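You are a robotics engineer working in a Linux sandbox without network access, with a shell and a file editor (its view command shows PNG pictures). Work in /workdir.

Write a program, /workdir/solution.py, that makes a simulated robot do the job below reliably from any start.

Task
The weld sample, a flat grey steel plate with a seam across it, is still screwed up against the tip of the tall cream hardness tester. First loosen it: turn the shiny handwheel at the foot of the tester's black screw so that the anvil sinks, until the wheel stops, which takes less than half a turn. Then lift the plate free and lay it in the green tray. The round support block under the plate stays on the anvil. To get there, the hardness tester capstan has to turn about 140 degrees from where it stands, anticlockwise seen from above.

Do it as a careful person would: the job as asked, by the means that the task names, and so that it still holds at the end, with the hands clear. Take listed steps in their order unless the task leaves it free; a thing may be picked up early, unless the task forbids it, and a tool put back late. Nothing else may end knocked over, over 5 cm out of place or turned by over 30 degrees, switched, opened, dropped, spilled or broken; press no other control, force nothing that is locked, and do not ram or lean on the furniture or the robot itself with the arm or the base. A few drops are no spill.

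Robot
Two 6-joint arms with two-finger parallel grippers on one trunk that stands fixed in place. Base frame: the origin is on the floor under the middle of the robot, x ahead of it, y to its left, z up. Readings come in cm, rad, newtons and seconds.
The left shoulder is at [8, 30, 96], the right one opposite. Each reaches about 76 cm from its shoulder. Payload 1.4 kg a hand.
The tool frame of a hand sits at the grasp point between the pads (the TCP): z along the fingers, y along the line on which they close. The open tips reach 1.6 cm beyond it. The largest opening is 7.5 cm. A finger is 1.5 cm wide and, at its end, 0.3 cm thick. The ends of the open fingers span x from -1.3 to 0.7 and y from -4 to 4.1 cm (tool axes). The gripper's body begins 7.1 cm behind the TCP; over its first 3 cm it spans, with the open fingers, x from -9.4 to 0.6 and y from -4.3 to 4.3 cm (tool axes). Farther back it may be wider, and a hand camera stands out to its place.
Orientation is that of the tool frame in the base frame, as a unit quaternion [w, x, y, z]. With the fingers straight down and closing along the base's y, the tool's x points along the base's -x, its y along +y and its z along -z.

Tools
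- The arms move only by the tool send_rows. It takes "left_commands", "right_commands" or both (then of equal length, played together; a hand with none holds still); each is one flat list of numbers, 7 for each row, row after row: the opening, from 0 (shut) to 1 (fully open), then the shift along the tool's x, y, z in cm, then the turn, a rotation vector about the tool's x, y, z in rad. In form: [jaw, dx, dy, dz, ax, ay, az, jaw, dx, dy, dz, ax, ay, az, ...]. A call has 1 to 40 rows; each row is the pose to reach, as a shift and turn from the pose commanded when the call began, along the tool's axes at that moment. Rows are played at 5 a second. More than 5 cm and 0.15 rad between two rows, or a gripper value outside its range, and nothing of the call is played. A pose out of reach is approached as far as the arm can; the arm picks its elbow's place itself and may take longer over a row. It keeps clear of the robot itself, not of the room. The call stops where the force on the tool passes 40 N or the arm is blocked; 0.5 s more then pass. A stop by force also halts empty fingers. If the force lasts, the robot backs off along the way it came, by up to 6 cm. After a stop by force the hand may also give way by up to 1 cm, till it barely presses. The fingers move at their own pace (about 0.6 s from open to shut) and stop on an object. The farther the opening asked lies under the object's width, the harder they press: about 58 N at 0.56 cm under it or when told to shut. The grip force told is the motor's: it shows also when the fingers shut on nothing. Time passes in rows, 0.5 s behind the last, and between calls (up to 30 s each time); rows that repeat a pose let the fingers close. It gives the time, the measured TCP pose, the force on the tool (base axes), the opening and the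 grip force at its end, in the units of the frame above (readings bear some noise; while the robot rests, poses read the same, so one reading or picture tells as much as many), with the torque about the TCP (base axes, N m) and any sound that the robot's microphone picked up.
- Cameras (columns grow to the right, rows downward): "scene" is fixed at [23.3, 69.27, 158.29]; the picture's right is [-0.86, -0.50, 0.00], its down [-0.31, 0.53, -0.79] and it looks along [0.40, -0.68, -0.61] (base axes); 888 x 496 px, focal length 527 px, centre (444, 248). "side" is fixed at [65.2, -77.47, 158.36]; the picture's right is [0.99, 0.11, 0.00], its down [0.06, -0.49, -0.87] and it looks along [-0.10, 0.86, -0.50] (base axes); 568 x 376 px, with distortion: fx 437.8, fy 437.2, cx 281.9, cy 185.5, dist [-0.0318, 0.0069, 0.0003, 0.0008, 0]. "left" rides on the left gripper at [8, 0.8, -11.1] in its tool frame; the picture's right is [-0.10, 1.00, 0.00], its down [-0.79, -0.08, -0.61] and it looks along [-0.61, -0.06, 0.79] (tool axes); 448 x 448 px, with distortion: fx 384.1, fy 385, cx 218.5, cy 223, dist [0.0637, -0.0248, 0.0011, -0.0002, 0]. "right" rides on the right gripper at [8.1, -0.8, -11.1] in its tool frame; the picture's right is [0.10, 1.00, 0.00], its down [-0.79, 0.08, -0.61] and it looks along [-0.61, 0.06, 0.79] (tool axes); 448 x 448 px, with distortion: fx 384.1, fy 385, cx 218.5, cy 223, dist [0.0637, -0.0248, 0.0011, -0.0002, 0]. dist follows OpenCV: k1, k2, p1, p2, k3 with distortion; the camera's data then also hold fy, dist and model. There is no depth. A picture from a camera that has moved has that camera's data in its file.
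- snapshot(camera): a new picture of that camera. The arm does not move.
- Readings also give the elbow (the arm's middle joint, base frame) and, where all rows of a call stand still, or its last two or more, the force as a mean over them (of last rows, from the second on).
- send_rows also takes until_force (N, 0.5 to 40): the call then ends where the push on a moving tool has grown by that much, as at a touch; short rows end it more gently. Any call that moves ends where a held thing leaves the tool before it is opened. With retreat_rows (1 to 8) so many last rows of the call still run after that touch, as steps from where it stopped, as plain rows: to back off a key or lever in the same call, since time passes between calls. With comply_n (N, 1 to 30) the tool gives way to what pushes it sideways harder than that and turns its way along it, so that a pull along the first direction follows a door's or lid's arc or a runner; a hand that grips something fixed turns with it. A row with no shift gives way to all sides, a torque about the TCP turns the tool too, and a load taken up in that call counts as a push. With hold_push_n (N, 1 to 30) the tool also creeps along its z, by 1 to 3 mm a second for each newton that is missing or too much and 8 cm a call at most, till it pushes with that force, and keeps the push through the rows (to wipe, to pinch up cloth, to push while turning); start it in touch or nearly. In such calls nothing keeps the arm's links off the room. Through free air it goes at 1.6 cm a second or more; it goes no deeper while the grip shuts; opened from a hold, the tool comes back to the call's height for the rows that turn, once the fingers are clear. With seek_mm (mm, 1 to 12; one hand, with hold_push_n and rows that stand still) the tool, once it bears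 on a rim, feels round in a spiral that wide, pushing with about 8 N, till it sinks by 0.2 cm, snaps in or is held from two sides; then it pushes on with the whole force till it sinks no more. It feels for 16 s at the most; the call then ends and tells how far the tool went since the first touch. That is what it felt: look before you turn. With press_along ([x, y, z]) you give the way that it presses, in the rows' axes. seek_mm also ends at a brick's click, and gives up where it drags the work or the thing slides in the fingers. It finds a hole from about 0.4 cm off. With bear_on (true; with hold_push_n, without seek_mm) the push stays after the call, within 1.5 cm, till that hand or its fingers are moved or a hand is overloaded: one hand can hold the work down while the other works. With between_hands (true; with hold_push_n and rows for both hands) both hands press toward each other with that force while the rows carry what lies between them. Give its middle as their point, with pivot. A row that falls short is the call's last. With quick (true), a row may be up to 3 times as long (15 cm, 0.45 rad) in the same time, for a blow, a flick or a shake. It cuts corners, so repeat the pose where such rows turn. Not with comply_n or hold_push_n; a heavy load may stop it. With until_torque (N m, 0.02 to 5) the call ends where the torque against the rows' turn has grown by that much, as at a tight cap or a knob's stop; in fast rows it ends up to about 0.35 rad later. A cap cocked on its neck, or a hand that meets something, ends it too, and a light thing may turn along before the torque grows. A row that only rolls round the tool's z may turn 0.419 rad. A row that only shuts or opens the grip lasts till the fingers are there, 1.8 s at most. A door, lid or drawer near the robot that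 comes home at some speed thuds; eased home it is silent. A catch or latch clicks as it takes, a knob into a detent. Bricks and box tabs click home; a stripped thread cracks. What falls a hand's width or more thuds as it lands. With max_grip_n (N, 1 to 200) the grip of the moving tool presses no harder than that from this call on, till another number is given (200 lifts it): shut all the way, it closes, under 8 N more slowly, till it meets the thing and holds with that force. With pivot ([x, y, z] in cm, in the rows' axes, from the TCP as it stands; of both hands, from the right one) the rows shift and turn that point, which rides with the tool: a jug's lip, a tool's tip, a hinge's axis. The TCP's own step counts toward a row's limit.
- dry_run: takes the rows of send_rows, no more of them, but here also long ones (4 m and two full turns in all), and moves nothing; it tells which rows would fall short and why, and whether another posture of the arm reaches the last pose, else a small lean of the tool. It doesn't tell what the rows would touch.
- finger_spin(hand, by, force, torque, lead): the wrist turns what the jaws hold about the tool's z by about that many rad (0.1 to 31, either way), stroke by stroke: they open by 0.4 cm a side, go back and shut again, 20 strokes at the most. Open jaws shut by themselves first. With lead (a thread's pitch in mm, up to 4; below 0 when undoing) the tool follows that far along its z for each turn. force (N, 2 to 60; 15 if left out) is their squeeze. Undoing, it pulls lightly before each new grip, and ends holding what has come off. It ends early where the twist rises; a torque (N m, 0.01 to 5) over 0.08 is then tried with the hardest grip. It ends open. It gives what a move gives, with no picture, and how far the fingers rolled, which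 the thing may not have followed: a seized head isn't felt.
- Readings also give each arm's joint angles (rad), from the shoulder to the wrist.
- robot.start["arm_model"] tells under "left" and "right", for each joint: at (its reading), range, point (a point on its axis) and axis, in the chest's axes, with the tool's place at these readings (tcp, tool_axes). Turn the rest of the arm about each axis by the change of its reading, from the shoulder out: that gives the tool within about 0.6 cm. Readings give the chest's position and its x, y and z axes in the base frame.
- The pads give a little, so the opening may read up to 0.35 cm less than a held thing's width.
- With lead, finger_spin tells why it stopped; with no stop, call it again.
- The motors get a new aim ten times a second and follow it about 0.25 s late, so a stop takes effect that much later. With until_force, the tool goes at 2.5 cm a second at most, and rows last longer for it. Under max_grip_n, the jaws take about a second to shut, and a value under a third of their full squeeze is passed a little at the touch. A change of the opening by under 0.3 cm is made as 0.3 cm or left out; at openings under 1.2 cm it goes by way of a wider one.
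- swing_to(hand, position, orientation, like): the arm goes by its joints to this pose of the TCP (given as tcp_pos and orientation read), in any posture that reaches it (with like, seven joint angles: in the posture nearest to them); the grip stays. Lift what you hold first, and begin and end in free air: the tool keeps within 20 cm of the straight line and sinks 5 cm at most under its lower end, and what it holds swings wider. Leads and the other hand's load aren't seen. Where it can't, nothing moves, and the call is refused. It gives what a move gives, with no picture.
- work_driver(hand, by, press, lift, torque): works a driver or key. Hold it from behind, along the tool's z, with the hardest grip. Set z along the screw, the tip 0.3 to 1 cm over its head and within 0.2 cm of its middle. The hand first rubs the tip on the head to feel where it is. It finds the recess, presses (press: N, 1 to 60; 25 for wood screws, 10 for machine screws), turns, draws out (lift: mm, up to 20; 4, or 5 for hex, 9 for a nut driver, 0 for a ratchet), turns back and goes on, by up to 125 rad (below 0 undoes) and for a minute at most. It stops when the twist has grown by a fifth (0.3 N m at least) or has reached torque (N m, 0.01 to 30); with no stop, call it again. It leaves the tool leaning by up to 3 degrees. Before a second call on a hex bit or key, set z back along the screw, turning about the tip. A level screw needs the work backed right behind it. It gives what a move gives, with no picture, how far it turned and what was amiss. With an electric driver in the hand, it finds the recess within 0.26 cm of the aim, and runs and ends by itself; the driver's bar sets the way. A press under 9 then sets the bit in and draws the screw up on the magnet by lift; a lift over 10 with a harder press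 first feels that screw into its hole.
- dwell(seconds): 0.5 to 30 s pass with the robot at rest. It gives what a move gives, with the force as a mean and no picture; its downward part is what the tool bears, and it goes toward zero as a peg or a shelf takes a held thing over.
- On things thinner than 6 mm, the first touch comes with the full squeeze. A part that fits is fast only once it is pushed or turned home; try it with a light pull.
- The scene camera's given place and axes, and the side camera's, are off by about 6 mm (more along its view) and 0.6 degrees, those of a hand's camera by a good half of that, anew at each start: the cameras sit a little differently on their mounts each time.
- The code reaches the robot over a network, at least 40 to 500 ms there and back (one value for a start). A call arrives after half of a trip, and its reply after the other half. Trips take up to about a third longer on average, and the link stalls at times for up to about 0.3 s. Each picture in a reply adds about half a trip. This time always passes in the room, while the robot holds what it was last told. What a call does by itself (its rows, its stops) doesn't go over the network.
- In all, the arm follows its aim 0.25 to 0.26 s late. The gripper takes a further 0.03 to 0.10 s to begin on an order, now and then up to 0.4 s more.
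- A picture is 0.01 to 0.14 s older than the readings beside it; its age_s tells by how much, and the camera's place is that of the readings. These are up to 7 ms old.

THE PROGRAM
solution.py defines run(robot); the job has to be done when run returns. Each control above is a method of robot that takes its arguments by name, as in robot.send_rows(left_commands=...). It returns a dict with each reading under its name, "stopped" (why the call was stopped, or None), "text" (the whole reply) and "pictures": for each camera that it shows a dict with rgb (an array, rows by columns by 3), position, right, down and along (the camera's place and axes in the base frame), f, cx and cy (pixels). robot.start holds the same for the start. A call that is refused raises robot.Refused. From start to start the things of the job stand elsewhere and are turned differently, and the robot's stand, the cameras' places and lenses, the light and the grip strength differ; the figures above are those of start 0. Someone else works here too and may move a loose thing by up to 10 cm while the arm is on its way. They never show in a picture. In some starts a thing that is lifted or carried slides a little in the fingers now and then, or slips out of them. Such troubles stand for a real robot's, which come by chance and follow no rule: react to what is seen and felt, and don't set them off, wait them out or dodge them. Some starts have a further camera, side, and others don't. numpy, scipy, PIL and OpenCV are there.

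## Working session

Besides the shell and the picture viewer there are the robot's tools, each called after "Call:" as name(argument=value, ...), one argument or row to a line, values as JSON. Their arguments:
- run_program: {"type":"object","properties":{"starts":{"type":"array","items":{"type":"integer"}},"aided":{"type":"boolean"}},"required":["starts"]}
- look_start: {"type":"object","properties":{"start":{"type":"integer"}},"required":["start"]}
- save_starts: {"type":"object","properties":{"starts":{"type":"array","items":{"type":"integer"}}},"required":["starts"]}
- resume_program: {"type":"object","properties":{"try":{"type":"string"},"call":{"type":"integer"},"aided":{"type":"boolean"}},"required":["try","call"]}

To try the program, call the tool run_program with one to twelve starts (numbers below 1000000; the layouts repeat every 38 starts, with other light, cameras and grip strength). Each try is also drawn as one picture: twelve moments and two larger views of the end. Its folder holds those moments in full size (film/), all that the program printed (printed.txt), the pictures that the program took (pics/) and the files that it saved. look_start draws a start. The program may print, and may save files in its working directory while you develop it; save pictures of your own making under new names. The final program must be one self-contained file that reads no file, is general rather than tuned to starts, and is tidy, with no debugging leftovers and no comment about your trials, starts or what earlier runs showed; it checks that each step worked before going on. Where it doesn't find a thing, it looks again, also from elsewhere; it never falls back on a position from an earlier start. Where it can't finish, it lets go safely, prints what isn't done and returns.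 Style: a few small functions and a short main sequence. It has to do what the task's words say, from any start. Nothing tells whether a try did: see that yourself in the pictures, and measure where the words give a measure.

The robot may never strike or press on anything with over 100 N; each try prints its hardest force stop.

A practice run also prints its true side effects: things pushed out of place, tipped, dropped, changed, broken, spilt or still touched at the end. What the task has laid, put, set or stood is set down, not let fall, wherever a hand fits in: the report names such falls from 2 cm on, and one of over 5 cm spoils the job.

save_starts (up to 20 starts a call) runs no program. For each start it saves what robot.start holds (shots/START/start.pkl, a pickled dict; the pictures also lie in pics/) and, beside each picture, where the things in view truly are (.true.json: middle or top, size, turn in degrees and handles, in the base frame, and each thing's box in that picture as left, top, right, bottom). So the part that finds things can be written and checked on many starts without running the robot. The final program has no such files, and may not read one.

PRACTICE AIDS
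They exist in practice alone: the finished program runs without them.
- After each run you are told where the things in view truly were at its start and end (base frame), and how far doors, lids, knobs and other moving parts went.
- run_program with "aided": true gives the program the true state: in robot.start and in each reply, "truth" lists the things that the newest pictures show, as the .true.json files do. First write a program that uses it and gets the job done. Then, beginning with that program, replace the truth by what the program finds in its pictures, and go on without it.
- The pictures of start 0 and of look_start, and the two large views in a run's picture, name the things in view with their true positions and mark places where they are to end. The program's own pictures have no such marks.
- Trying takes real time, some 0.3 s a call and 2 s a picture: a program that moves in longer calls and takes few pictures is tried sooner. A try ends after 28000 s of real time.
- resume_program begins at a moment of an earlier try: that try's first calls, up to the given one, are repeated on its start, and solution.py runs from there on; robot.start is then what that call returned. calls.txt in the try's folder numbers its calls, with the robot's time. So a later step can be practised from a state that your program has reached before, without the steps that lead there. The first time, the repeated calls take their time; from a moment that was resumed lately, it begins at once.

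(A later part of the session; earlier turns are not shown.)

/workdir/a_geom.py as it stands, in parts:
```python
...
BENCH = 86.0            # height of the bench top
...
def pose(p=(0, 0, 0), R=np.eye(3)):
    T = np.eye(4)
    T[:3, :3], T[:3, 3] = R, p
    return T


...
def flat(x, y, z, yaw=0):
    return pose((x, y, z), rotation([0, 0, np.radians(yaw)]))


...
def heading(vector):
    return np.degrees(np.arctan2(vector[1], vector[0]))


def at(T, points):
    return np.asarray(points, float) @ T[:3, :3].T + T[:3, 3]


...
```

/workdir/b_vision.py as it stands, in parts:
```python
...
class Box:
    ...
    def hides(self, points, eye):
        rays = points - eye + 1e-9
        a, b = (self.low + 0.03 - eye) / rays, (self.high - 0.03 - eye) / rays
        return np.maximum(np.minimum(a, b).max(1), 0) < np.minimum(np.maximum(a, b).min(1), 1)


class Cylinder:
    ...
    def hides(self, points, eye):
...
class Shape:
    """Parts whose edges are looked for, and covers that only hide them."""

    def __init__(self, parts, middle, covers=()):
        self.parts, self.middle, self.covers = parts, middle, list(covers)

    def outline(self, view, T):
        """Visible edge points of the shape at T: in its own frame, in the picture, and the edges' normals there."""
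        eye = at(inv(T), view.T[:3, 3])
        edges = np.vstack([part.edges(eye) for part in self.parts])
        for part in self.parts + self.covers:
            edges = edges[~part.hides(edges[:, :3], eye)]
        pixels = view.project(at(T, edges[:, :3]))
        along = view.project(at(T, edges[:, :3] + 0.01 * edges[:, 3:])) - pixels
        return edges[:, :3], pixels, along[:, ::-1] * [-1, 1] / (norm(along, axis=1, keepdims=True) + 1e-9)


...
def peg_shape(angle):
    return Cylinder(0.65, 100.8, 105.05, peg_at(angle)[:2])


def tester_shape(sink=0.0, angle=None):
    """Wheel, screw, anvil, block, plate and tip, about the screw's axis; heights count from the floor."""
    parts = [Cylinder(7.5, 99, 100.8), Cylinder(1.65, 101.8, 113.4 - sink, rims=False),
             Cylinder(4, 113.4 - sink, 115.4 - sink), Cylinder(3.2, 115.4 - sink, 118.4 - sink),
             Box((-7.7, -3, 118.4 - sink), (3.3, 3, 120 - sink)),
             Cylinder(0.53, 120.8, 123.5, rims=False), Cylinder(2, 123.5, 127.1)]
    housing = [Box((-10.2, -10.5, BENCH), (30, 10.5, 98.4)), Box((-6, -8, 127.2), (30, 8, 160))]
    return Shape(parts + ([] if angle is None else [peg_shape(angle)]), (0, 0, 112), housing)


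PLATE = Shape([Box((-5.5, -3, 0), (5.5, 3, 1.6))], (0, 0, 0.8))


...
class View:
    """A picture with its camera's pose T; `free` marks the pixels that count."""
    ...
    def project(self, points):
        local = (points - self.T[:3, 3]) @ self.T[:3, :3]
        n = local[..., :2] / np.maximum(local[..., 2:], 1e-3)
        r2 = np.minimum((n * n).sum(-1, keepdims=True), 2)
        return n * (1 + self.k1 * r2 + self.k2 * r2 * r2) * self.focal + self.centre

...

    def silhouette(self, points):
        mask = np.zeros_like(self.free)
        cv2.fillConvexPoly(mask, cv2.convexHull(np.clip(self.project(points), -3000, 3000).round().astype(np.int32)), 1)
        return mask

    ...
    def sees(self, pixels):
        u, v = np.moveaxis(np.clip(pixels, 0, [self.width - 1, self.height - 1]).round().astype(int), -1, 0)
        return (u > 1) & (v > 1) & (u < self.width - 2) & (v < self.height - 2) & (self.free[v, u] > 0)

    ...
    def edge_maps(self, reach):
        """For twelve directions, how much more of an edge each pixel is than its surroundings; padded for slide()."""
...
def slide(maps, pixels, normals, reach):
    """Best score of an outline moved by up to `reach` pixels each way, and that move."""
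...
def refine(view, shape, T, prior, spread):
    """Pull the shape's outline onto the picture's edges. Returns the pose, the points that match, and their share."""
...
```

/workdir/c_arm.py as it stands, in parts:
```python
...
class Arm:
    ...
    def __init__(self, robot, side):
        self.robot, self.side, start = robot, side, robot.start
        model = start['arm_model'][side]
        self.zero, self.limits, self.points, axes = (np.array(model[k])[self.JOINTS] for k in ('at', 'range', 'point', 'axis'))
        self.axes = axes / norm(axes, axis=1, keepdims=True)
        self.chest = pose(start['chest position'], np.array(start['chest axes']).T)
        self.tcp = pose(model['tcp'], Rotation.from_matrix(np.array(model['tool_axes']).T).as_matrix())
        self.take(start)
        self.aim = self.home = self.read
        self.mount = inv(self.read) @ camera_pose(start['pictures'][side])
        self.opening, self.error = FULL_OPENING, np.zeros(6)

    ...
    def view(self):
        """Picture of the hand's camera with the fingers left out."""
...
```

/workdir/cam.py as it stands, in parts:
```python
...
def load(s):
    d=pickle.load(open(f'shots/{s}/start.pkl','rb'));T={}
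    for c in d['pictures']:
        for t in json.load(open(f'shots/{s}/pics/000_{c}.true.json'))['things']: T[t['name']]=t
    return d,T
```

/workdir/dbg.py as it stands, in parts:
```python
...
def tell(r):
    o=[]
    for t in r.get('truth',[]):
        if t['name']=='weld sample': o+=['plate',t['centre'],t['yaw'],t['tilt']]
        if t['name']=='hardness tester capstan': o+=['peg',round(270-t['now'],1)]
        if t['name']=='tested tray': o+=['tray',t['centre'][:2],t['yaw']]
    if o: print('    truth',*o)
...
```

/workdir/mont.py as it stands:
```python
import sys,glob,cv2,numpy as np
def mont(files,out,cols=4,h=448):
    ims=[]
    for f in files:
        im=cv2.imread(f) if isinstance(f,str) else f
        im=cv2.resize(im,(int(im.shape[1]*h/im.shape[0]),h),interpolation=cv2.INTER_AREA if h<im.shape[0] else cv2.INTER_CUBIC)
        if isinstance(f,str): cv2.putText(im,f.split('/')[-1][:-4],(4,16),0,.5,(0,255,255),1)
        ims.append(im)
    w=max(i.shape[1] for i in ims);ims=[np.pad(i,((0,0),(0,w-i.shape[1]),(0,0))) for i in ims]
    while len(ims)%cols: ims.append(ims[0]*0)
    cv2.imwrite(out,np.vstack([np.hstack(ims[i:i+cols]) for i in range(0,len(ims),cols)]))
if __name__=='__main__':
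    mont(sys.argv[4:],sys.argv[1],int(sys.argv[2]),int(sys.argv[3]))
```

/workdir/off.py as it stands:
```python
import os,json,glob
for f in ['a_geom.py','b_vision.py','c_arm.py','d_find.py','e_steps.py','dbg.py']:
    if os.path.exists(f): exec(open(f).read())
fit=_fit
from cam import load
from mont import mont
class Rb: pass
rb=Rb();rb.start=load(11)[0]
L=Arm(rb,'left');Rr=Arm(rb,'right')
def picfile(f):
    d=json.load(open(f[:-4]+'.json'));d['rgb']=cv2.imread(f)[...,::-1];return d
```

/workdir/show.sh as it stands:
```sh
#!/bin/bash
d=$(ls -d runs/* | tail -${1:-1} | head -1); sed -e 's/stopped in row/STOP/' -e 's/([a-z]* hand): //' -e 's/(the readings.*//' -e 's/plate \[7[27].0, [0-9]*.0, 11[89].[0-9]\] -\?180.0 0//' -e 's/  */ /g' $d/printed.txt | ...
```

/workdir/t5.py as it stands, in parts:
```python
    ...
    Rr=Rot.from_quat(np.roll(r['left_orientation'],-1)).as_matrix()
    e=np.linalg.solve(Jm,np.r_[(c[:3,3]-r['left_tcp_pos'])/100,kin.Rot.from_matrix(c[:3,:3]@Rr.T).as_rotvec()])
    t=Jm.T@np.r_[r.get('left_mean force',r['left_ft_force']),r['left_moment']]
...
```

```bash
cd /workdir && cat cam.py; ls runs; ./show.sh; ls runs/011_start11 runs/011_start11/pics | head -80
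```

```text
import numpy as np, cv2, pickle, json
def project(p,P):
    P=np.asarray(P,float)-p['position']
    x=P@p['right'];y=P@p['down'];z=P@p['along']
    x=x/z;y=y/z
    if 'dist' in p:
        k1,k2,p1,p2,k3=p['dist'];r2=x*x+y*y
        g=1+k1*r2+k2*r2*r2+k3*r2**3
        x,y=x*g+2*p1*x*y+p2*(r2+2*x*x),y*g+p1*(r2+2*y*y)+2*p2*x*y
    return np.stack([p['f']*x+p['cx'],p.get('fy',p['f'])*y+p['cy']],-1)
def load(s):
    d=pickle.load(open(f'shots/{s}/start.pkl','rb'));T={}
    for c in d['pictures']:
        for t in json.load(open(f'shots/{s}/pics/000_{c}.true.json'))['things']: T[t['name']]=t
    return d,T
002_start11
003_start11
004_start11
005_start11
006_start11
007_start11
008_start11
009_start11
010_start11
011_start11
#1 l18 [ 50.1 7.8 112. ] [-11. 35. 0.] e [-0.1 -0.2 0. ] lag 0.5 F [-4. 3. -2.] w 7.49 sl 0.98 
#2 fit 0.67 [ 0.4 -0.3 3.7] [-3.1 -4.4 2.6]
#3 l9 [ 65.1 10.8 106.2] [-22. 8. -35.] e [-0.1 0.1 -0.2] lag 0.8 F [-0. -1. 3.] w 7.49 sl 1.34 
#4 fit 0.55 [-0.3 0.1 0.4] [ 0.1 -0.9 -1.1]
#5 l4 [ 70.6 8.3 105.9] [-23. 8. -35.] e [-0.1 -0.1 0.3] lag 0.8 F [-13. 4. -2.] w 7.49 sl 0.98 
#6 l22 [ 70. 2.6 105.3] [-16. 13. -33.] e [ 0.2 3.5 -0.3] lag 3.9 F [-22. 14. 0.] w 7.49 sl 0.78 
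 truth peg 167.8 tray [55.1, -22.4] 91.0
#8 l5 [ 64.8 5.4 106.4] [-15. 13. -32.] e [-0.2 -0.1 -0.2] lag 0.6 F [ 9. -5. 2.] w 7.49 sl 1.18 
 truth peg 167.8 tray [55.1, -22.4] 91.0
#10 l2 [ 63.2 8.6 103.6] [-22. 9. -35.] e [ 0.1 0.3 -0.4] lag 0.8 F [ 7. -3. -0.] w 7.49 sl 1.48 
#11 fit 0.64 [ 0.1 -0.3 0.6] [ 0.2 -2.9 -0.1]
#12 grip 1.25 1.29 0.1 
#13 l2 [ 65.3 7.3 103.9] [-22. 8. -35.] e [-0.1 -0.1 0.3] lag 0.5 F [-12. 4. -1.] w 1.29 sl 1.36 
#14 l1 [ 65.4 7.5 103.9] [-22. 8. -36.] e [-0. 0.2 0.3] lag 0.9 F [-5. 1. 1.] w 1.29 sl 1.35 
#15 l1 [ 65.3 7.2 103.9] [-22. 8. -35.] e [-0.1 -0.2 0.2] lag 1.2 F [-6. 3. 2.] w 1.29 sl 1.35 
#16 l1 [ 65.4 7.6 103.9] [-22. 8. -35.] e [-0. 0.2 0.2] lag 1.3 F [-10. 4. 1.] w 1.29 sl 1.35 
#18 l11 [ 70.3 -0.2 103.9] [-23. 8. -35.] e [-0.4 -0.5 0.5] lag 1.1 F [-18. 9. -1.] w 1.29 sl 0.83 
 truth peg 270.0 tray [55.1, -22.4] 91.0
#21 l8 [ 70.2 0.1 103.4] [-25. 12. -35.] e [-4. -0.1 -0.1] lag 0.0 F [0. 0. 0.] w 1.29 sl 0.74 STOP 4 (left): the force on the tool changed by as much as was asked; th
 truth peg 270.0 tray [55.1, -22.4] 91.0
#24 l5 [ 62.1 2.4 107.8] [-24. 11. -35.] e [ 0.1 -0.1 -0.1] lag 0.5 F [10. -2. 1.] w 1.29 sl 1.26 
#25 grip 7.5 7.45 0.1 
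#26 fit 0.58 [-0.2 -0. -0.6] [-0.8 3.2 -0.8]
 truth peg 270.0 tray [55.1, -22.4] 91.0
#28 l10 [ 58.9 5. 119.1] [ 1. -13. -0.] e [-0.3 0. 0.2] lag 0.6 F [-4. 4. -0.] w 7.45 sl 1.34 
#29 fit 0.67 [-0. -0.2 0.1] [-1.4 1.1 0. ]
#30 l2 [ 63.6 5.3 119.4] [ 1. -14. -1.] e [-0.1 0.3 0.5] lag 1.0 F [ 1. -1. -1.] w 7.45 sl 1.09 
#31 l1 [ 63.5 4.9 119.1] [ 0. -13. -0.] e [-0.2 -0.1 0.2] lag 1.0 F [-5. 4. -3.] w 7.45 sl 1.08 
#32 l1 [ 63.7 5.1 119.2] [ -0. -12. -0.] e [-0. 0.1 0.3] lag 0.8 F [ 2. -2. 1.] w 7.45 sl 1.07 
#33 l1 [ 63.6 5. 119. ] [ 1. -12. -0.] e [-0.1 -0. 0.1] lag 1.5 F [1. 1. 2.] w 7.45 sl 1.07 
#34 fit 0.61 [-0.2 0.1 0.1] [0.3 0. 0.1]
#35 l1 [ 63.7 5. 118.3] [ 0. -13. 0.] e [ 0. 0. -0.6] lag 1.0 F [ 2. -1. -2.] w 7.45 sl 1.11 
#36 l1 [ 63.8 5.1 119.1] [ 1. -13. -1.] e [0.1 0.1 0.2] lag 1.0 F [-3. 1. -3.] w 7.45 sl 1.07 
#37 l1 [ 63.6 5.1 119.1] [ 0. -13. 0.] e [-0.1 0.1 0.2] lag 0.4 F [ 1. -1. -1.] w 7.45 sl 1.08 
#38 l1 [ 63.6 4.9 118.8] [ -0. -12. -0.] e [-0.1 -0.1 -0.1] lag 0.3 F [-7. 5. -5.] w 7.45 sl 1.08 
#39 l8 [ 71. 5.5 119.5] [ 1. -14. -1.] e [-0.2 0.5 0.6] lag 1.2 F [-11. 6. -4.] w 7.45 sl 0.55 
#40 l1 [ 71.1 4.9 119.2] [ 0. -13. -0.] e [-0.1 -0.1 0.3] lag 1.5 F [-10. 7. -4.] w 7.45 sl 0.50 
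#41 l1 [ 71.3 5.2 118.7] [ 0. -12. 0.] e [ 0.1 0.2 -0.2] lag 0.6 F [12. -7. 5.] w 7.45 sl 0.51 
#42 l1 [ 71.1 4.8 118.9] [ -0. -12. 0.] e [-0.1 -0.2 -0. ] lag 0.5 F [ 7. -3. 1.] w 7.45 sl 0.50 
 truth peg 270.0 tray [55.1, -22.4] 91.0
#44 grip 0 5.97 51.1 
 truth peg 270.0 tray [55.1, -22.4] 91.0
#46 l39 [54.3 -3.2 96.7] [ 0. -10. -2.] e [ 3.6 -0.2 10.8] lag 10.7 F [-6. 7. -3.] w 5.97 sl 1.60 
 truth peg 270.0 plate [55.4, -3.0, 96.2] 180.0 3 tray [55.1, -22.4] 91.0
#49 l4 [ 56.1 -2.1 100.3] [ 1. -7. 5.] e [1.8 1. 3.5] lag 0.0 F [ 1. -2. -6.] w 5.74 sl 1.52 STOP 4 (left): the arm was blocked; the commanded pose is now the measur
 truth peg 270.0 plate [56.9, -2.1, 99.0] -179.0 7 tray [55.1, -22.4] 91.0
#51 grip 7.5 7.45 0.0 
 truth peg 270.0 plate [57.0, -2.2, 86.8] 179.0 0 tray [55.1, -22.4] 91.0
#53 l27 [40.8 30.1 99.8] [-41. 79. -40.] e [ 1. -0.1 -0.6] lag 0.9 F [ 0. -2. -0.] w 7.45 sl 1.09 
 truth peg 270.0 plate [57.0, -2.2, 86.8] 179.0 0 tray [55.1, -22.4] 91.0
[[ -4.2 -4.2 -2.8 -2.8 -5. -0.7 -6.2 0.4 -3.9 0.6 -9. 0.6 -11.3 0.6]
 [ 75. 75. 70. 70. 65. 65. 60. 60. 55. 55. 50. 50. 45. 45. ]
 [ 0. 180. 0. 180. 0. 180. 0. 180. 0. 180. 0. 180. 0. 180. ]]
#55 r18 [50.7 -1.7 95.8] [-0. 54. 1.] e [0.2 0.4 0.2] lag 0.4 F [5. 3. 2.] w 7.49 sl 0.78 
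#56 fit 0.84 [ 0.3 0.6 -0.6] [ 2.5 0.8 -2.2]
#57 r3 [54.4 -2.2 90.4] [-0. 55. 1.] e [ 0.1 -0. 0.2] lag 0.5 F [-3. -2. 2.] w 7.49 sl 0.71 
#58 fit 0.77 [ 0.2 -0.3 -0. ] [ 0.4 -0.3 -0.2]
#59 r1 [54.2 -2.4 89.7] [-2. 56. -0.] e [-0.1 -0.3 -0.5] lag 0.8 F [-2. -1. -1.] w 7.49 sl 0.74 
#60 r1 [54.5 -1.8 90.8] [-0. 54. 1.] e [0.2 0.3 0.6] lag 0.9 F [10. 6. 2.] w 7.49 sl 0.71 
#61 r1 [54.2 -2.4 89.9] [-2. 55. -0.] e [-0.1 -0.2 -0.3] lag 0.4 F [5. 4. 0.] w 7.49 sl 0.74 
#62 r1 [54.2 -1.9 90.5] [-1. 55. -0.] e [-0.1 0.2 0.2] lag 0.2 F [ 0. -1. -2.] w 7.49 sl 0.72 
#63 r8 [56.1 -1.9 88.2] [ 0. 55. 1.] e [-0.2 0.3 1.5] lag 1.9 F [-10. -4. 4.] w 7.49 sl 0.66 
 truth peg 270.0 plate [57.0, -2.2, 86.8] 179.0 0 tray [55.1, -22.4] 91.0
#66 grip 0 5.97 51.1 
 truth peg 270.0 plate [57.1, -2.1, 86.8] 179.0 0 tray [55.1, -22.4] 91.0
#68 r11 [53.4 -2. 99.6] [ 0. 54. 2.] e [0.1 0.2 1.2] lag 4.0 F [ -5. -5. -10.] w 5.97 sl 0.34 
 truth peg 270.0 plate [54.3, -2.0, 97.9] 179.0 1 tray [55.1, -22.4] 91.0
#71 r17 [ 54.8 -25.8 99.4] [73. 54. -3.] e [-0.4 4.8 1. ] lag 5.3 F [-3. 0. -8.] w 5.97 sl 0.17 
 truth peg 270.0 plate [56.2, -24.9, 98.4] -105.0 3 tray [55.1, -22.4] 91.0
#74 r4 [ 56. -17.3 97.7] [74. 52. -1.] e [0.9 5.8 1.9] lag 4.6 F [ 1. 0. -6.] w 5.97 sl 0.30 
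#75 r2 [ 53.5 -20.2 93.9] [85. 52. 1.] e [-1.6 2.9 -1.9] lag 6.3 F [12. 0. -4.] w 5.97 sl 0.58 
#76 r3 [ 54. -23. 95.4] [ 70. 60. -24.] e [-1.1 0.1 -0.3] lag 6.5 F [12. -0. -4.] w 5.97 sl 0.80 
#77 r2 [ 49.6 -21.2 92.9] [ 66. 54. -30.] e [-5.5 1.9 -2.9] lag 6.9 F [11. -1. -5.] w 5.97 sl 1.37 
 truth peg 270.0 plate [51.2, -20.7, 91.4] -90.0 19 tray [52.6, -22.2] 91.0
#80 r18 [ 55.7 -17.1 89. ] [76. 52. 1.] e [0.6 6.1 1.9] lag 6.5 F [-3. 1. 5.] w 5.97 sl 0.78 
 truth peg 270.0 plate [57.1, -16.1, 87.7] -105.0 5 tray [55.9, -17.7] 76.0
#83 grip 6.5 6.46 0.1 
 truth peg 270.0 plate [57.2, -16.1, 87.2] -104.0 0 tray [56.4, -17.8] 77.0
#85 r11 [ 58.7 -11.7 99.1] [61. 48. 4.] e [2.8 5.2 1.3] lag 6.0 F [ 2. -0. 1.] w 6.46 sl 0.15 
#86 grip 7.5 7.45 0.1 
#87 r9 [ 59. -11.4 99.3] [60. 48. 6.] e [ 3.8 19.7 0. ] lag 20.3 F [-4. -1. 0.] w 7.45 sl 0.07 
 truth peg 270.0 plate [57.6, -15.1, 87.2] -107.0 0 tray [56.6, -16.6] 74.0
runs/011_start11:
calls.txt
film
film.png
fit002_0.png
fit004_1.png
fit011_2.png
fit026_3.png
fit029_4.png
fit034_5.png
fit056_6.png
fit058_7.png
log.pkl
pics
printed.txt
solution.py

runs/011_start11/pics:
000_left.json
000_left.png
000_right.json
000_right.png
000_scene.json
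000_scene.png
000_side.json
000_side.png
002_left.json
002_left.png
005_left.json
005_left.png
009_scene.json
009_scene.png
011_scene.json
011_scene.png
013_left.json
013_left.png
020_left.json
020_left.png
022_scene.json
022_scene.png
023_left.json
023_left.png
025_scene.json
025_scene.png
026_left.json
026_left.png
029_left.json
029_left.png
030_scene.json
030_scene.png
032_left.json
032_left.png
038_left.json
038_left.png
048_scene.json
048_scene.png
050_scene.json
050_scene.png
053_scene.json
053_scene.png
054_left.json
054_left.png
056_scene.json
056_scene.png
058_scene.json
058_scene.png
061_scene.json
061_scene.png
063_right.json
063_right.png
066_right.json
066_right.png
073_scene.json
073_scene.png
074_right.json
074_right.png
076_scene.json
076_scene.png
078_scene.json
078_scene.png
```

View /workdir/start0/pics/000_scene.png

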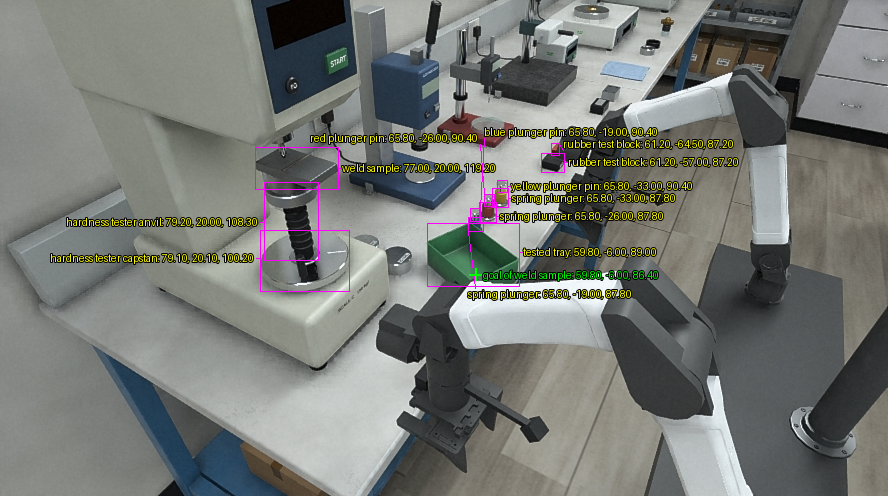

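View /workdir/start0/pics/000_side.png

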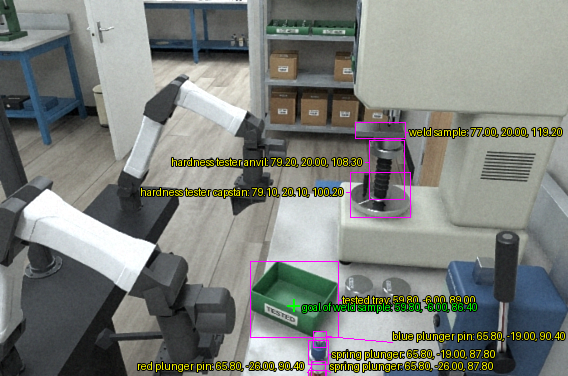

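```bash
cd /workdir
python3 - <<'E'
exec(open('off.py').read())
ims=[]
for s in range(20):
    d,T=load(s)
    print(s,list(d['pictures']),d['chest position'],d['left_tcp_pos'],d['right_tcp_pos'],T['hardness tester capstan'].get('pivot'),T['hardness tester capstan'].get('now'),np.round(d['pictures']['scene']['position']),d['pictures']['scene']['rgb'].shape[:2],d['pictures']['left']['rgb'].shape[:2],round(d['pictures']['left']['f']))
    ims.append(d['pictures']['scene']['rgb'][...,::-1].copy())
    cv2.putText(ims[-1],str(s),(5,40),0,1.4,(0,255,255),3)
mont(ims,'v/all_scene.png',4,280)
print(L.limits)
E
```

```text
0 ['scene', 'right', 'left', 'side'] [0.01, 0.01, 95.99] [39.84, 30.27, 89.28] [40.01, -30.27, 88.96] [79.2, 20.0, 99.0] 140.4 [ 23.  69. 158.] (496, 888) (448, 448) 384
1 ['scene', 'right', 'left', 'side'] [0.01, -0.01, 96.01] [39.72, 30.28, 88.5] [39.65, -29.99, 88.46] [74.2, 5.0, 99.0] 140.4 [-16. -92. 180.] (496, 888) (448, 448) 384
2 ['scene', 'right', 'left', 'side'] [-0.01, -0.0, 96.01] [39.82, 29.88, 88.54] [39.69, -30.13, 88.42] [74.2, 5.0, 99.0] 140.4 [ -6. -58. 161.] (496, 888) (448, 448) 384
3 ['scene', 'right', 'left', 'side'] [0.01, -0.01, 96.0] [39.73, 30.27, 88.54] [39.74, -30.0, 88.42] [74.2, 25.0, 99.0] 140.4 [-33.  62. 174.] (496, 888) (448, 448) 384
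4 ['scene', 'right', 'left', 'side'] [-0.0, -0.0, 95.99] [39.66, 29.97, 88.53] [30.58, -30.05, 88.42] [74.2, 5.0, 99.0] 140.4 [ 22. -51. 184.] (496, 888) (448, 448) 384
5 ['scene', 'right', 'left', 'side'] [0.0, -0.0, 96.01] [39.77, 30.03, 88.51] [39.72, -29.94, 88.41] [79.2, 20.0, 99.0] 140.4 [ 25. -49. 182.] (496, 888) (448, 448) 384
6 ['scene', 'right', 'left', 'side'] [0.0, 0.02, 96.01] [39.74, 30.2, 88.58] [39.75, -29.95, 88.48] [74.2, 5.0, 99.0] 140.4 [ 11. -64. 171.] (496, 888) (448, 448) 384
7 ['scene', 'right', 'left', 'side'] [-0.01, 0.0, 96.0] [39.71, 30.12, 88.47] [39.83, -30.09, 88.43] [74.2, 5.0, 99.0] 140.4 [  1. -56. 166.] (496, 888) (448, 448) 384
8 ['scene', 'right', 'left', 'side'] [0.01, 0.01, 96.01] [39.82, 30.27, 88.54] [39.76, -30.03, 88.41] [74.2, 15.0, 99.0] 140.4 [ -2.  52. 158.] (496, 888) (448, 448) 384
9 ['scene', 'right', 'left', 'side'] [-0.01, 0.01, 96.01] [39.83, 30.12, 88.76] [39.56, -30.12, 88.59] [79.2, 20.0, 99.0] 140.4 [ 95. -68. 164.] (496, 888) (448, 448) 384
10 ['scene', 'right', 'left', 'side'] [0.01, 0.02, 96.0] [39.65, 29.96, 88.56] [39.78, -30.23, 88.47] [74.2, 20.0, 99.0] 140.4 [ 24.  66. 164.] (496, 888) (448, 448) 384
11 ['scene', 'right', 'left', 'side'] [0.0, 0.0, 96.0] [39.86, 30.29, 88.45] [39.73, -29.98, 88.45] [74.2, 5.0, 99.0] 140.4 [ 83. -71. 157.] (496, 888) (448, 448) 384
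12 ['scene', 'right', 'left', 'side'] [-0.01, 0.0, 96.0] [39.35, 30.27, 89.22] [39.79, -30.1, 88.45] [79.2, 20.0, 99.0] 140.4 [  3.  46. 217.] (496, 888) (448, 448) 384
13 ['scene', 'right', 'left', 'side'] [0.0, 0.0, 96.01] [39.84, 30.31, 89.14] [39.99, -29.89, 88.82] [79.2, 25.0, 99.0] 140.4 [ 17. -65. 160.] (496, 888) (448, 448) 384
14 ['scene', 'right', 'left', 'side'] [-0.0, -0.01, 96.0] [39.45, 29.91, 88.91] [39.88, -30.0, 88.4] [79.2, 20.0, 99.0] 140.4 [  7.  52. 166.] (496, 888) (448, 448) 384
15 ['scene', 'right', 'left', 'side'] [0.0, -0.0, 95.98] [39.48, 30.32, 88.84] [39.87, -29.84, 88.42] [79.2, 20.0, 99.0] 140.4 [ 23. -44. 184.] (496, 888) (448, 448) 384
16 ['scene', 'right', 'left', 'side'] [0.01, -0.01, 95.99] [39.3, 29.89, 89.05] [39.36, -30.02, 88.44] [74.2, 5.0, 99.0] 140.4 [  8.  54. 165.] (496, 888) (448, 448) 384
17 ['scene', 'right', 'left', 'side'] [-0.01, -0.01, 96.01] [39.42, 29.92, 88.97] [39.41, -30.28, 88.45] [79.2, 20.0, 99.0] 140.4 [ 20.  54. 175.] (496, 888) (448, 448) 384
18 ['scene', 'right', 'left', 'side'] [0.01, 0.01, 96.0] [39.44, 30.01, 89.12] [30.62, -29.76, 88.42] [74.2, 5.0, 99.0] 140.4 [  5.  58. 166.] (496, 888) (448, 448) 384
19 ['scene', 'right', 'left', 'side'] [-0.01, -0.0, 96.0] [39.73, 30.08, 88.51] [39.36, -30.02, 88.46] [74.2, 5.0, 99.0] 140.4 [ 25. -72. 167.] (496, 888) (448, 448) 384
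[[-2.6  3. ]
 [-1.5  2.1]
 [ 0.   3.1]
 [-1.5  1.5]
 [ 0.   3.1]
 [-2.1  2.1]]
```

View /workdir/v/all_scene.png

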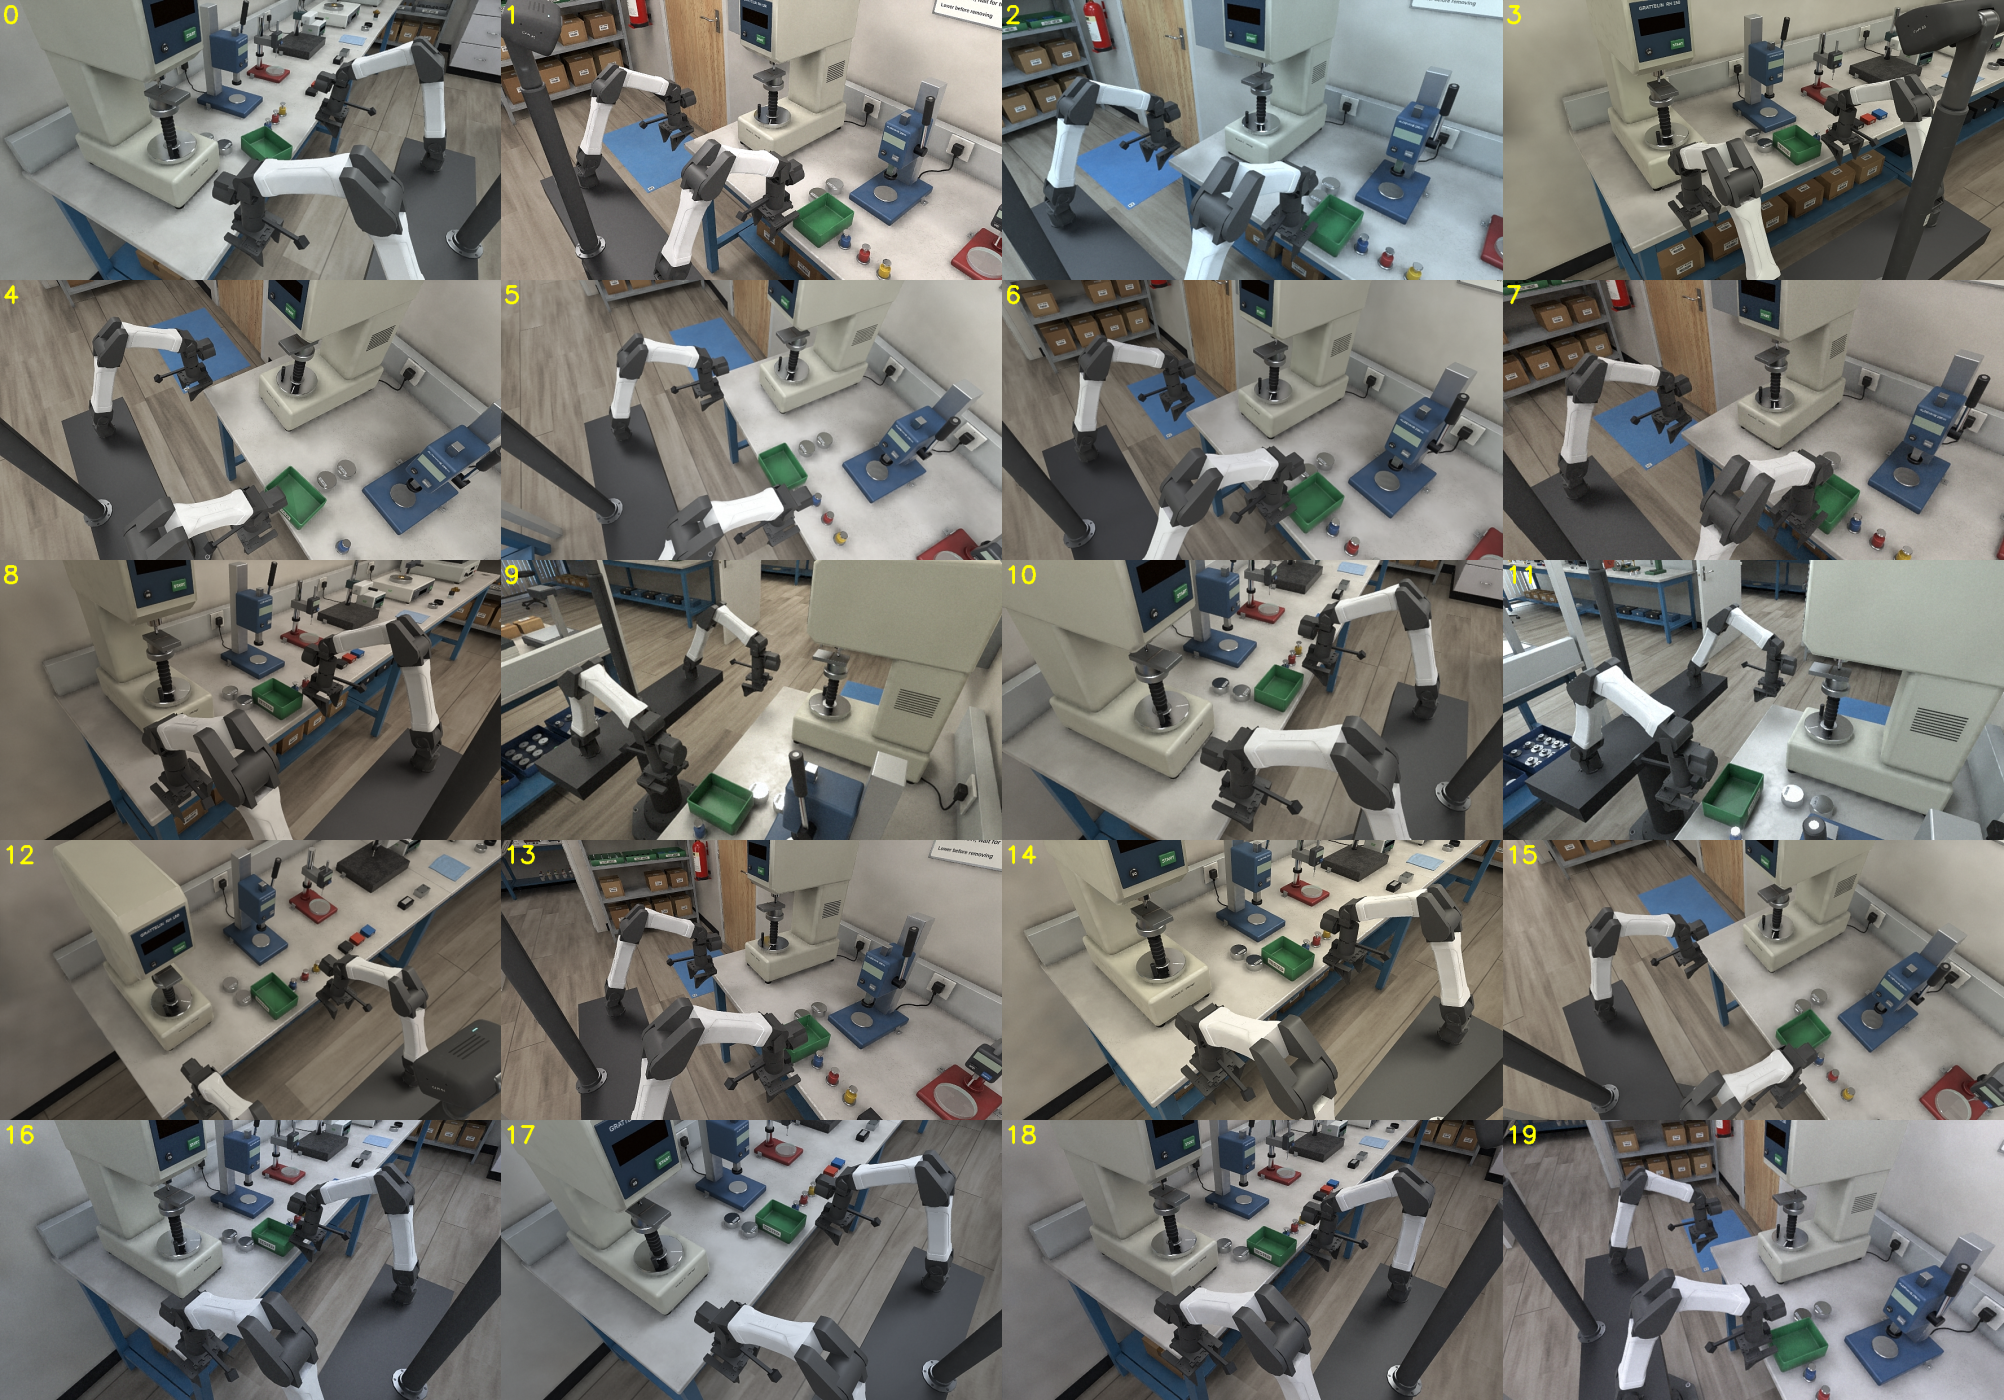

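```bash
cd /workdir && python3 - <<'E'
exec(open('off.py').read())
ims=[]
for s in (1,2,4,7,10,11,13,18):
    d,T=load(s)
    ims.append(d['pictures']['right']['rgb'][...,::-1].copy())
    cv2.putText(ims[-1],str(s),(5,40),0,1.4,(0,255,255),3)
mont(ims+sorted(glob.glob('runs/011_start11/pics/0[6-9]*_right.png'))+sorted(glob.glob('runs/011_start11/pics/1*_right.png')),'v/a.png',4,400)
print(T['tested tray'])
E
```

```text
{'name': 'tested tray', 'centre': [53.5, -24.2, 89.0], 'size': [16.0, 12.0, 6.0], 'yaw': 179.0, 'tilt': 0, 'foot_top_z': [86.0, 92.0], 'box': [294, 234, 361, 303]}
```

View /workdir/v/a.png

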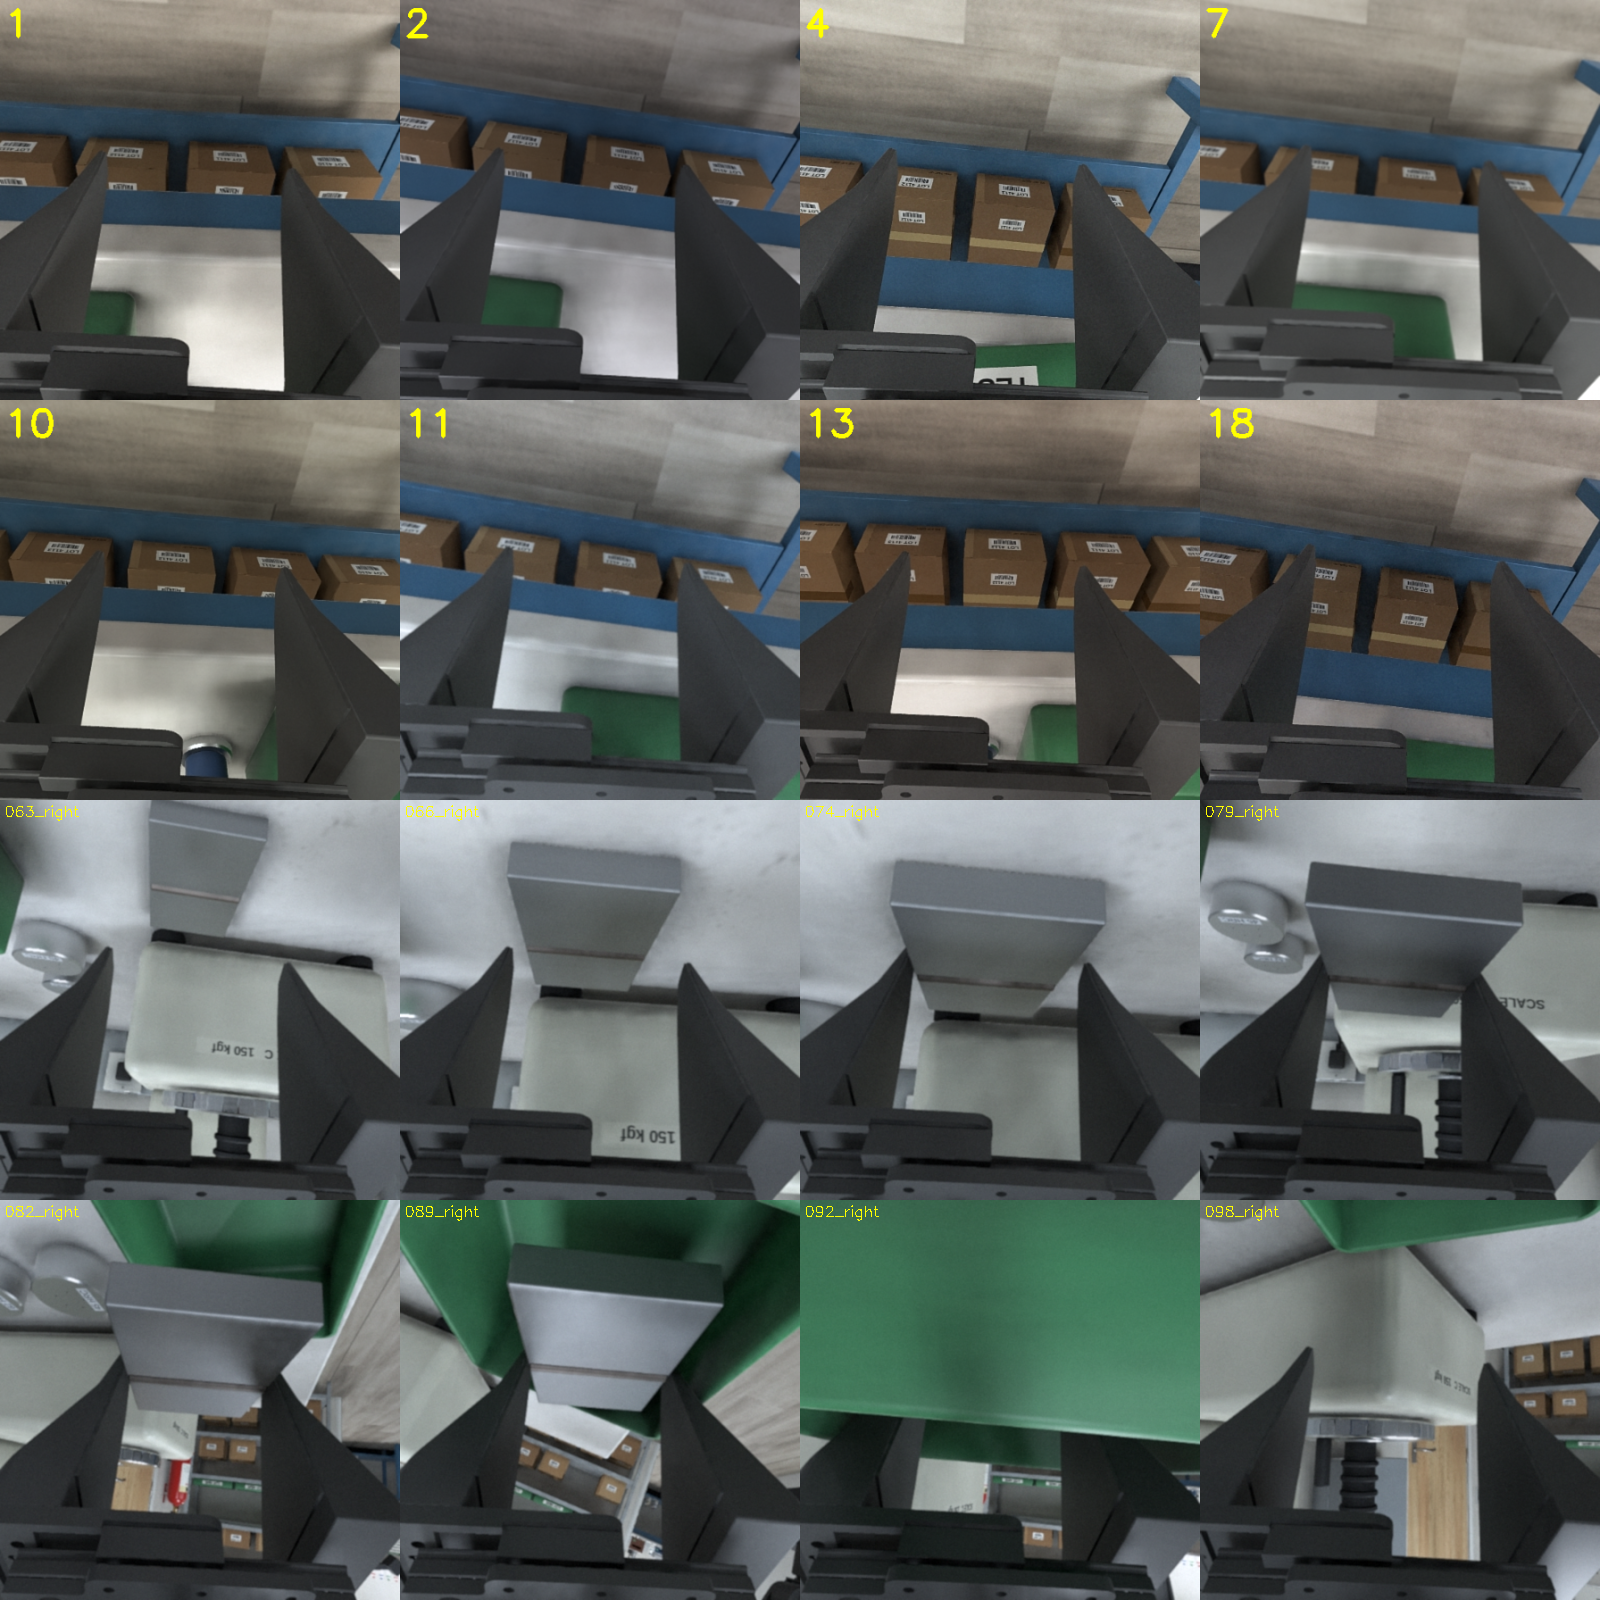

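```bash
cd /workdir && python3 - <<'E'
s=open('b_vision.py').read()
s=s.replace('''    """Parts whose edges are looked for, and covers that only hide them."""

    def __init__(self, parts, middle, covers=()):
        self.parts, self.middle, self.covers = parts, middle, list(covers)
''','''    """Parts whose edges are looked for, and solids that hide those edges."""

    def __init__(self, parts, solids, middle):
        self.parts, self.solids, self.middle = parts, solids, middle
''')
s=s.replace('''        for part in self.parts + self.covers:
            edges = edges[~part.hides(edges[:, :3], eye)]''','''        for solid in self.solids:
            edges = edges[~solid.hides(edges[:, :3], eye)]''')
s=s.replace('''    housing = [Box((-10.2, -10.5, BENCH), (30, 10.5, 98.4)), Box((-6, -8, 127.2), (30, 8, 160))]
    return Shape(parts + ([] if angle is None else [peg_shape(angle)]), (0, 0, 112), housing)


PLATE = Shape([Box((-5.5, -3, 0), (5.5, 3, 1.6))], (0, 0, 0.8))
''','''    parts += [] if angle is None else [peg_shape(angle)]
    return Shape(parts, parts + [Box((-10.2, -10.5, BENCH), (30, 10.5, 98.4)), Box((-6, -8, 127.2), (30, 8, 160))], (0, 0, 112))


SLAB = Box((-5.5, -3, 0), (5.5, 3, 1.6))
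PLATE = Shape([SLAB], [SLAB], (0, 0, 0.8))
TRAY = Shape([Box((-7.9, -5.9, 0.1), (7.9, 5.9, 5.9)), Box((-7.45, -5.45, 0.4), (7.45, 5.45, 5.9))],
             [Box((-7.9, -5.9, 0.1), (7.9, 5.9, 0.4)), Box((-7.9, -5.9, 0.1), (-7.45, 5.9, 5.9)), Box((7.45, -5.9, 0.1), (7.9, 5.9, 5.9)),
              Box((-7.9, -5.9, 0.1), (7.9, -5.45, 5.9)), Box((-7.9, 5.45, 0.1), (7.9, 5.9, 5.9))], (0, 0, 3))
''')
s=s.replace('''    def silhouette(self''','''    def on_level(self, pixel, z):
        ray = self.ray(pixel)
        return self.T[:3, 3] + ray * (z - self.T[2, 3]) / ray[2]

    def silhouette(self''')
open('b_vision.py','w').write(s)
E
cat > d_find.py <<'E'

# ---------------------------------------------------------------- finding the things

def search(view, shape, guesses, reach=40):
    """Pose of a shape that stands upright at a known height near one of the guesses. Returns it and the matched share."""
    maps, trials = view.edge_maps(reach), []
    for T in guesses:
        middle = at(T, shape.middle)
        score, move = slide(maps, *shape.outline(view, T)[1:], reach)
        if score > 0:
            spot = view.project(middle)
            trials.append((score, pose(view.on_level(spot + move, middle[2]) - view.on_level(spot, middle[2])) @ T))
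    trials = [T for _, T in sorted(trials, key=lambda trial: -trial[0])[:4]] or guesses[:1]
    T, _, share = max((refine(view, shape, T, T, [3, 3, 0.1, 0.005, 0.005, 0.1]) for T in trials), key=lambda r: r[1])
    return T, share


def green(view):
    r, g, b = np.moveaxis(cv2.blur(view.rgb, (3, 3)).astype(float), -1, 0)
    return ((g > 1.25 * r + 6) & (g > 1.08 * b + 4)).astype(np.uint8) * view.free

E
cat > t9.py <<'E'
exec(open('off.py').read())
import time
ims=[]
for s in range(20):
    d,Tr=load(s);piv=np.array(Tr['hardness tester capstan']['pivot'])
    o=[]
    for c in ('scene','side'):
        v=View(d['pictures'][c]);t=time.time()
        T,sh=search(v,tester_shape(),[flat(x,y,0) for x in (66,76,86) for y in range(-30,41,10)])
        o+=[c,T[:2,3]-piv[:2],'%5.1f'%heading(T[:3,0]),'%.2f'%sh,'%.1fs'%(time.time()-t)]
    print(s,*o)
E
python3 t9.py
```

```text
0 scene [ 0.8 -0.2]  -2.2 0.57 0.6s side [ 0.1 -0.6]  -0.9 0.61 0.4s
1 scene [ 0.2 -0.1]   0.8 0.64 0.6s side [-1.2 -0.9]   2.1 0.60 0.4s
2 scene [-2.5 -2. ]   2.0 0.51 0.6s side [-0.   1.8]  -0.1 0.70 0.3s
3 scene [ 1.  -1.5]  -2.1 0.62 0.5s side [1.3 1.3]   2.4 0.60 0.3s
4 scene [-0.7 -0.2]   2.1 0.66 0.5s side [-0.1 -0.3]  -3.3 0.58 0.3s
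5 scene [0.4 1.5]   1.2 0.63 0.6s side [-0.1 -0.2]  -2.1 0.57 0.3s
6 scene [-0.3  0.8]   0.6 0.67 0.6s side [-1.2  0.5]  -0.0 0.70 0.3s
7 scene [-1.  -1.8]   0.5 0.56 0.5s side [-0.5  0.3]  -0.1 0.63 0.3s
8 scene [ 2.7 -0.6]   0.0 0.67 0.6s side [0.4 0.9]   0.5 0.61 0.4s
9 scene [0.6 1.1]   1.4 0.56 0.6s side [-0.  -0.2]  -1.8 0.57 0.3s
10 scene [0.5 0.6]  -0.3 0.51 0.6s side [ 0.1 -0.6]   3.1 0.64 0.4s
11 scene [-0.4 -0.7]   0.6 0.59 0.6s side [-1.1  1.2]  -1.8 0.60 0.4s
12 scene [-0.1 -1. ]  -2.7 0.48 0.6s side [0.5 0.6]  -0.1 0.58 0.4s
13 scene [2.5 1.9]   1.0 0.75 0.6s side [0.1 2.6]   0.1 0.66 0.4s
14 scene [ 0.6 -0.3]  -0.1 0.58 0.6s side [-0.1  0.5]  -0.0 0.70 0.4s
15 scene [-0.9 -0.3]   2.9 0.64 0.6s side [ 0.6 -0.6]  -2.0 0.63 0.4s
16 scene [-1.   0.5]  -1.6 0.50 0.6s side [0.5 0.2]  -0.5 0.58 0.4s
17 scene [-0.2 -1.8]  -4.1 0.49 0.6s side [-0.9 -1.2]   1.1 0.61 0.4s
18 scene [1.5 0.7]  -0.7 0.56 0.6s side [-0.2  0.5]   1.7 0.64 0.4s
19 scene [-0.2 -0.1]  -0.7 0.60 0.6s side [0.2 0.5]   1.0 0.68 0.4s
```

```bash
cd /workdir && cat > t10.py <<'E'
exec(open('off.py').read())
import time
import matplotlib; matplotlib.use('Agg'); import matplotlib.pyplot as plt
fig,ax=plt.subplots(10,4,figsize=(20,20));ax=ax.ravel();k=0
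for s in range(20):
    d,Tr=load(s);piv=np.array(Tr['hardness tester capstan']['pivot'])
    for c in ('scene','side'):
        v=View(d['pictures'][c])
        T,sh=search(v,tester_shape(),[flat(x,y,0) for x in (66,76,86) for y in range(-30,41,10)])
        D=np.arange(12,45,.2);Y=np.arange(-70,16,1.)
        P=np.stack(np.broadcast_arrays(T[0,3]-D[:,None],T[1,3]+Y[None],BENCH),-1)
        px=v.project(P).astype(np.float32);ok=v.sees(px)
        I=cv2.remap(v.rgb.astype(np.float32),px,None,cv2.INTER_LINEAR).mean(-1);I[~ok]=np.nan
        ax[k].plot(D,np.nanpercentile(I,50,axis=1));ax[k].plot(D,np.nanpercentile(I,75,axis=1));ax[k].axvline(28.2,c='r');ax[k].set_title(f'{s} {c} camx {v.T[0,3]:.0f}');k+=1
plt.tight_layout();plt.savefig('v/a.png',dpi=75)
E
python3 t10.py 2>&1 | tail -3
```

```text
    import matplotlib; matplotlib.use('Agg'); import matplotlib.pyplot as plt
    ^^^^^^^^^^^^^^^^^
ModuleNotFoundError: No module named 'matplotlib'
```

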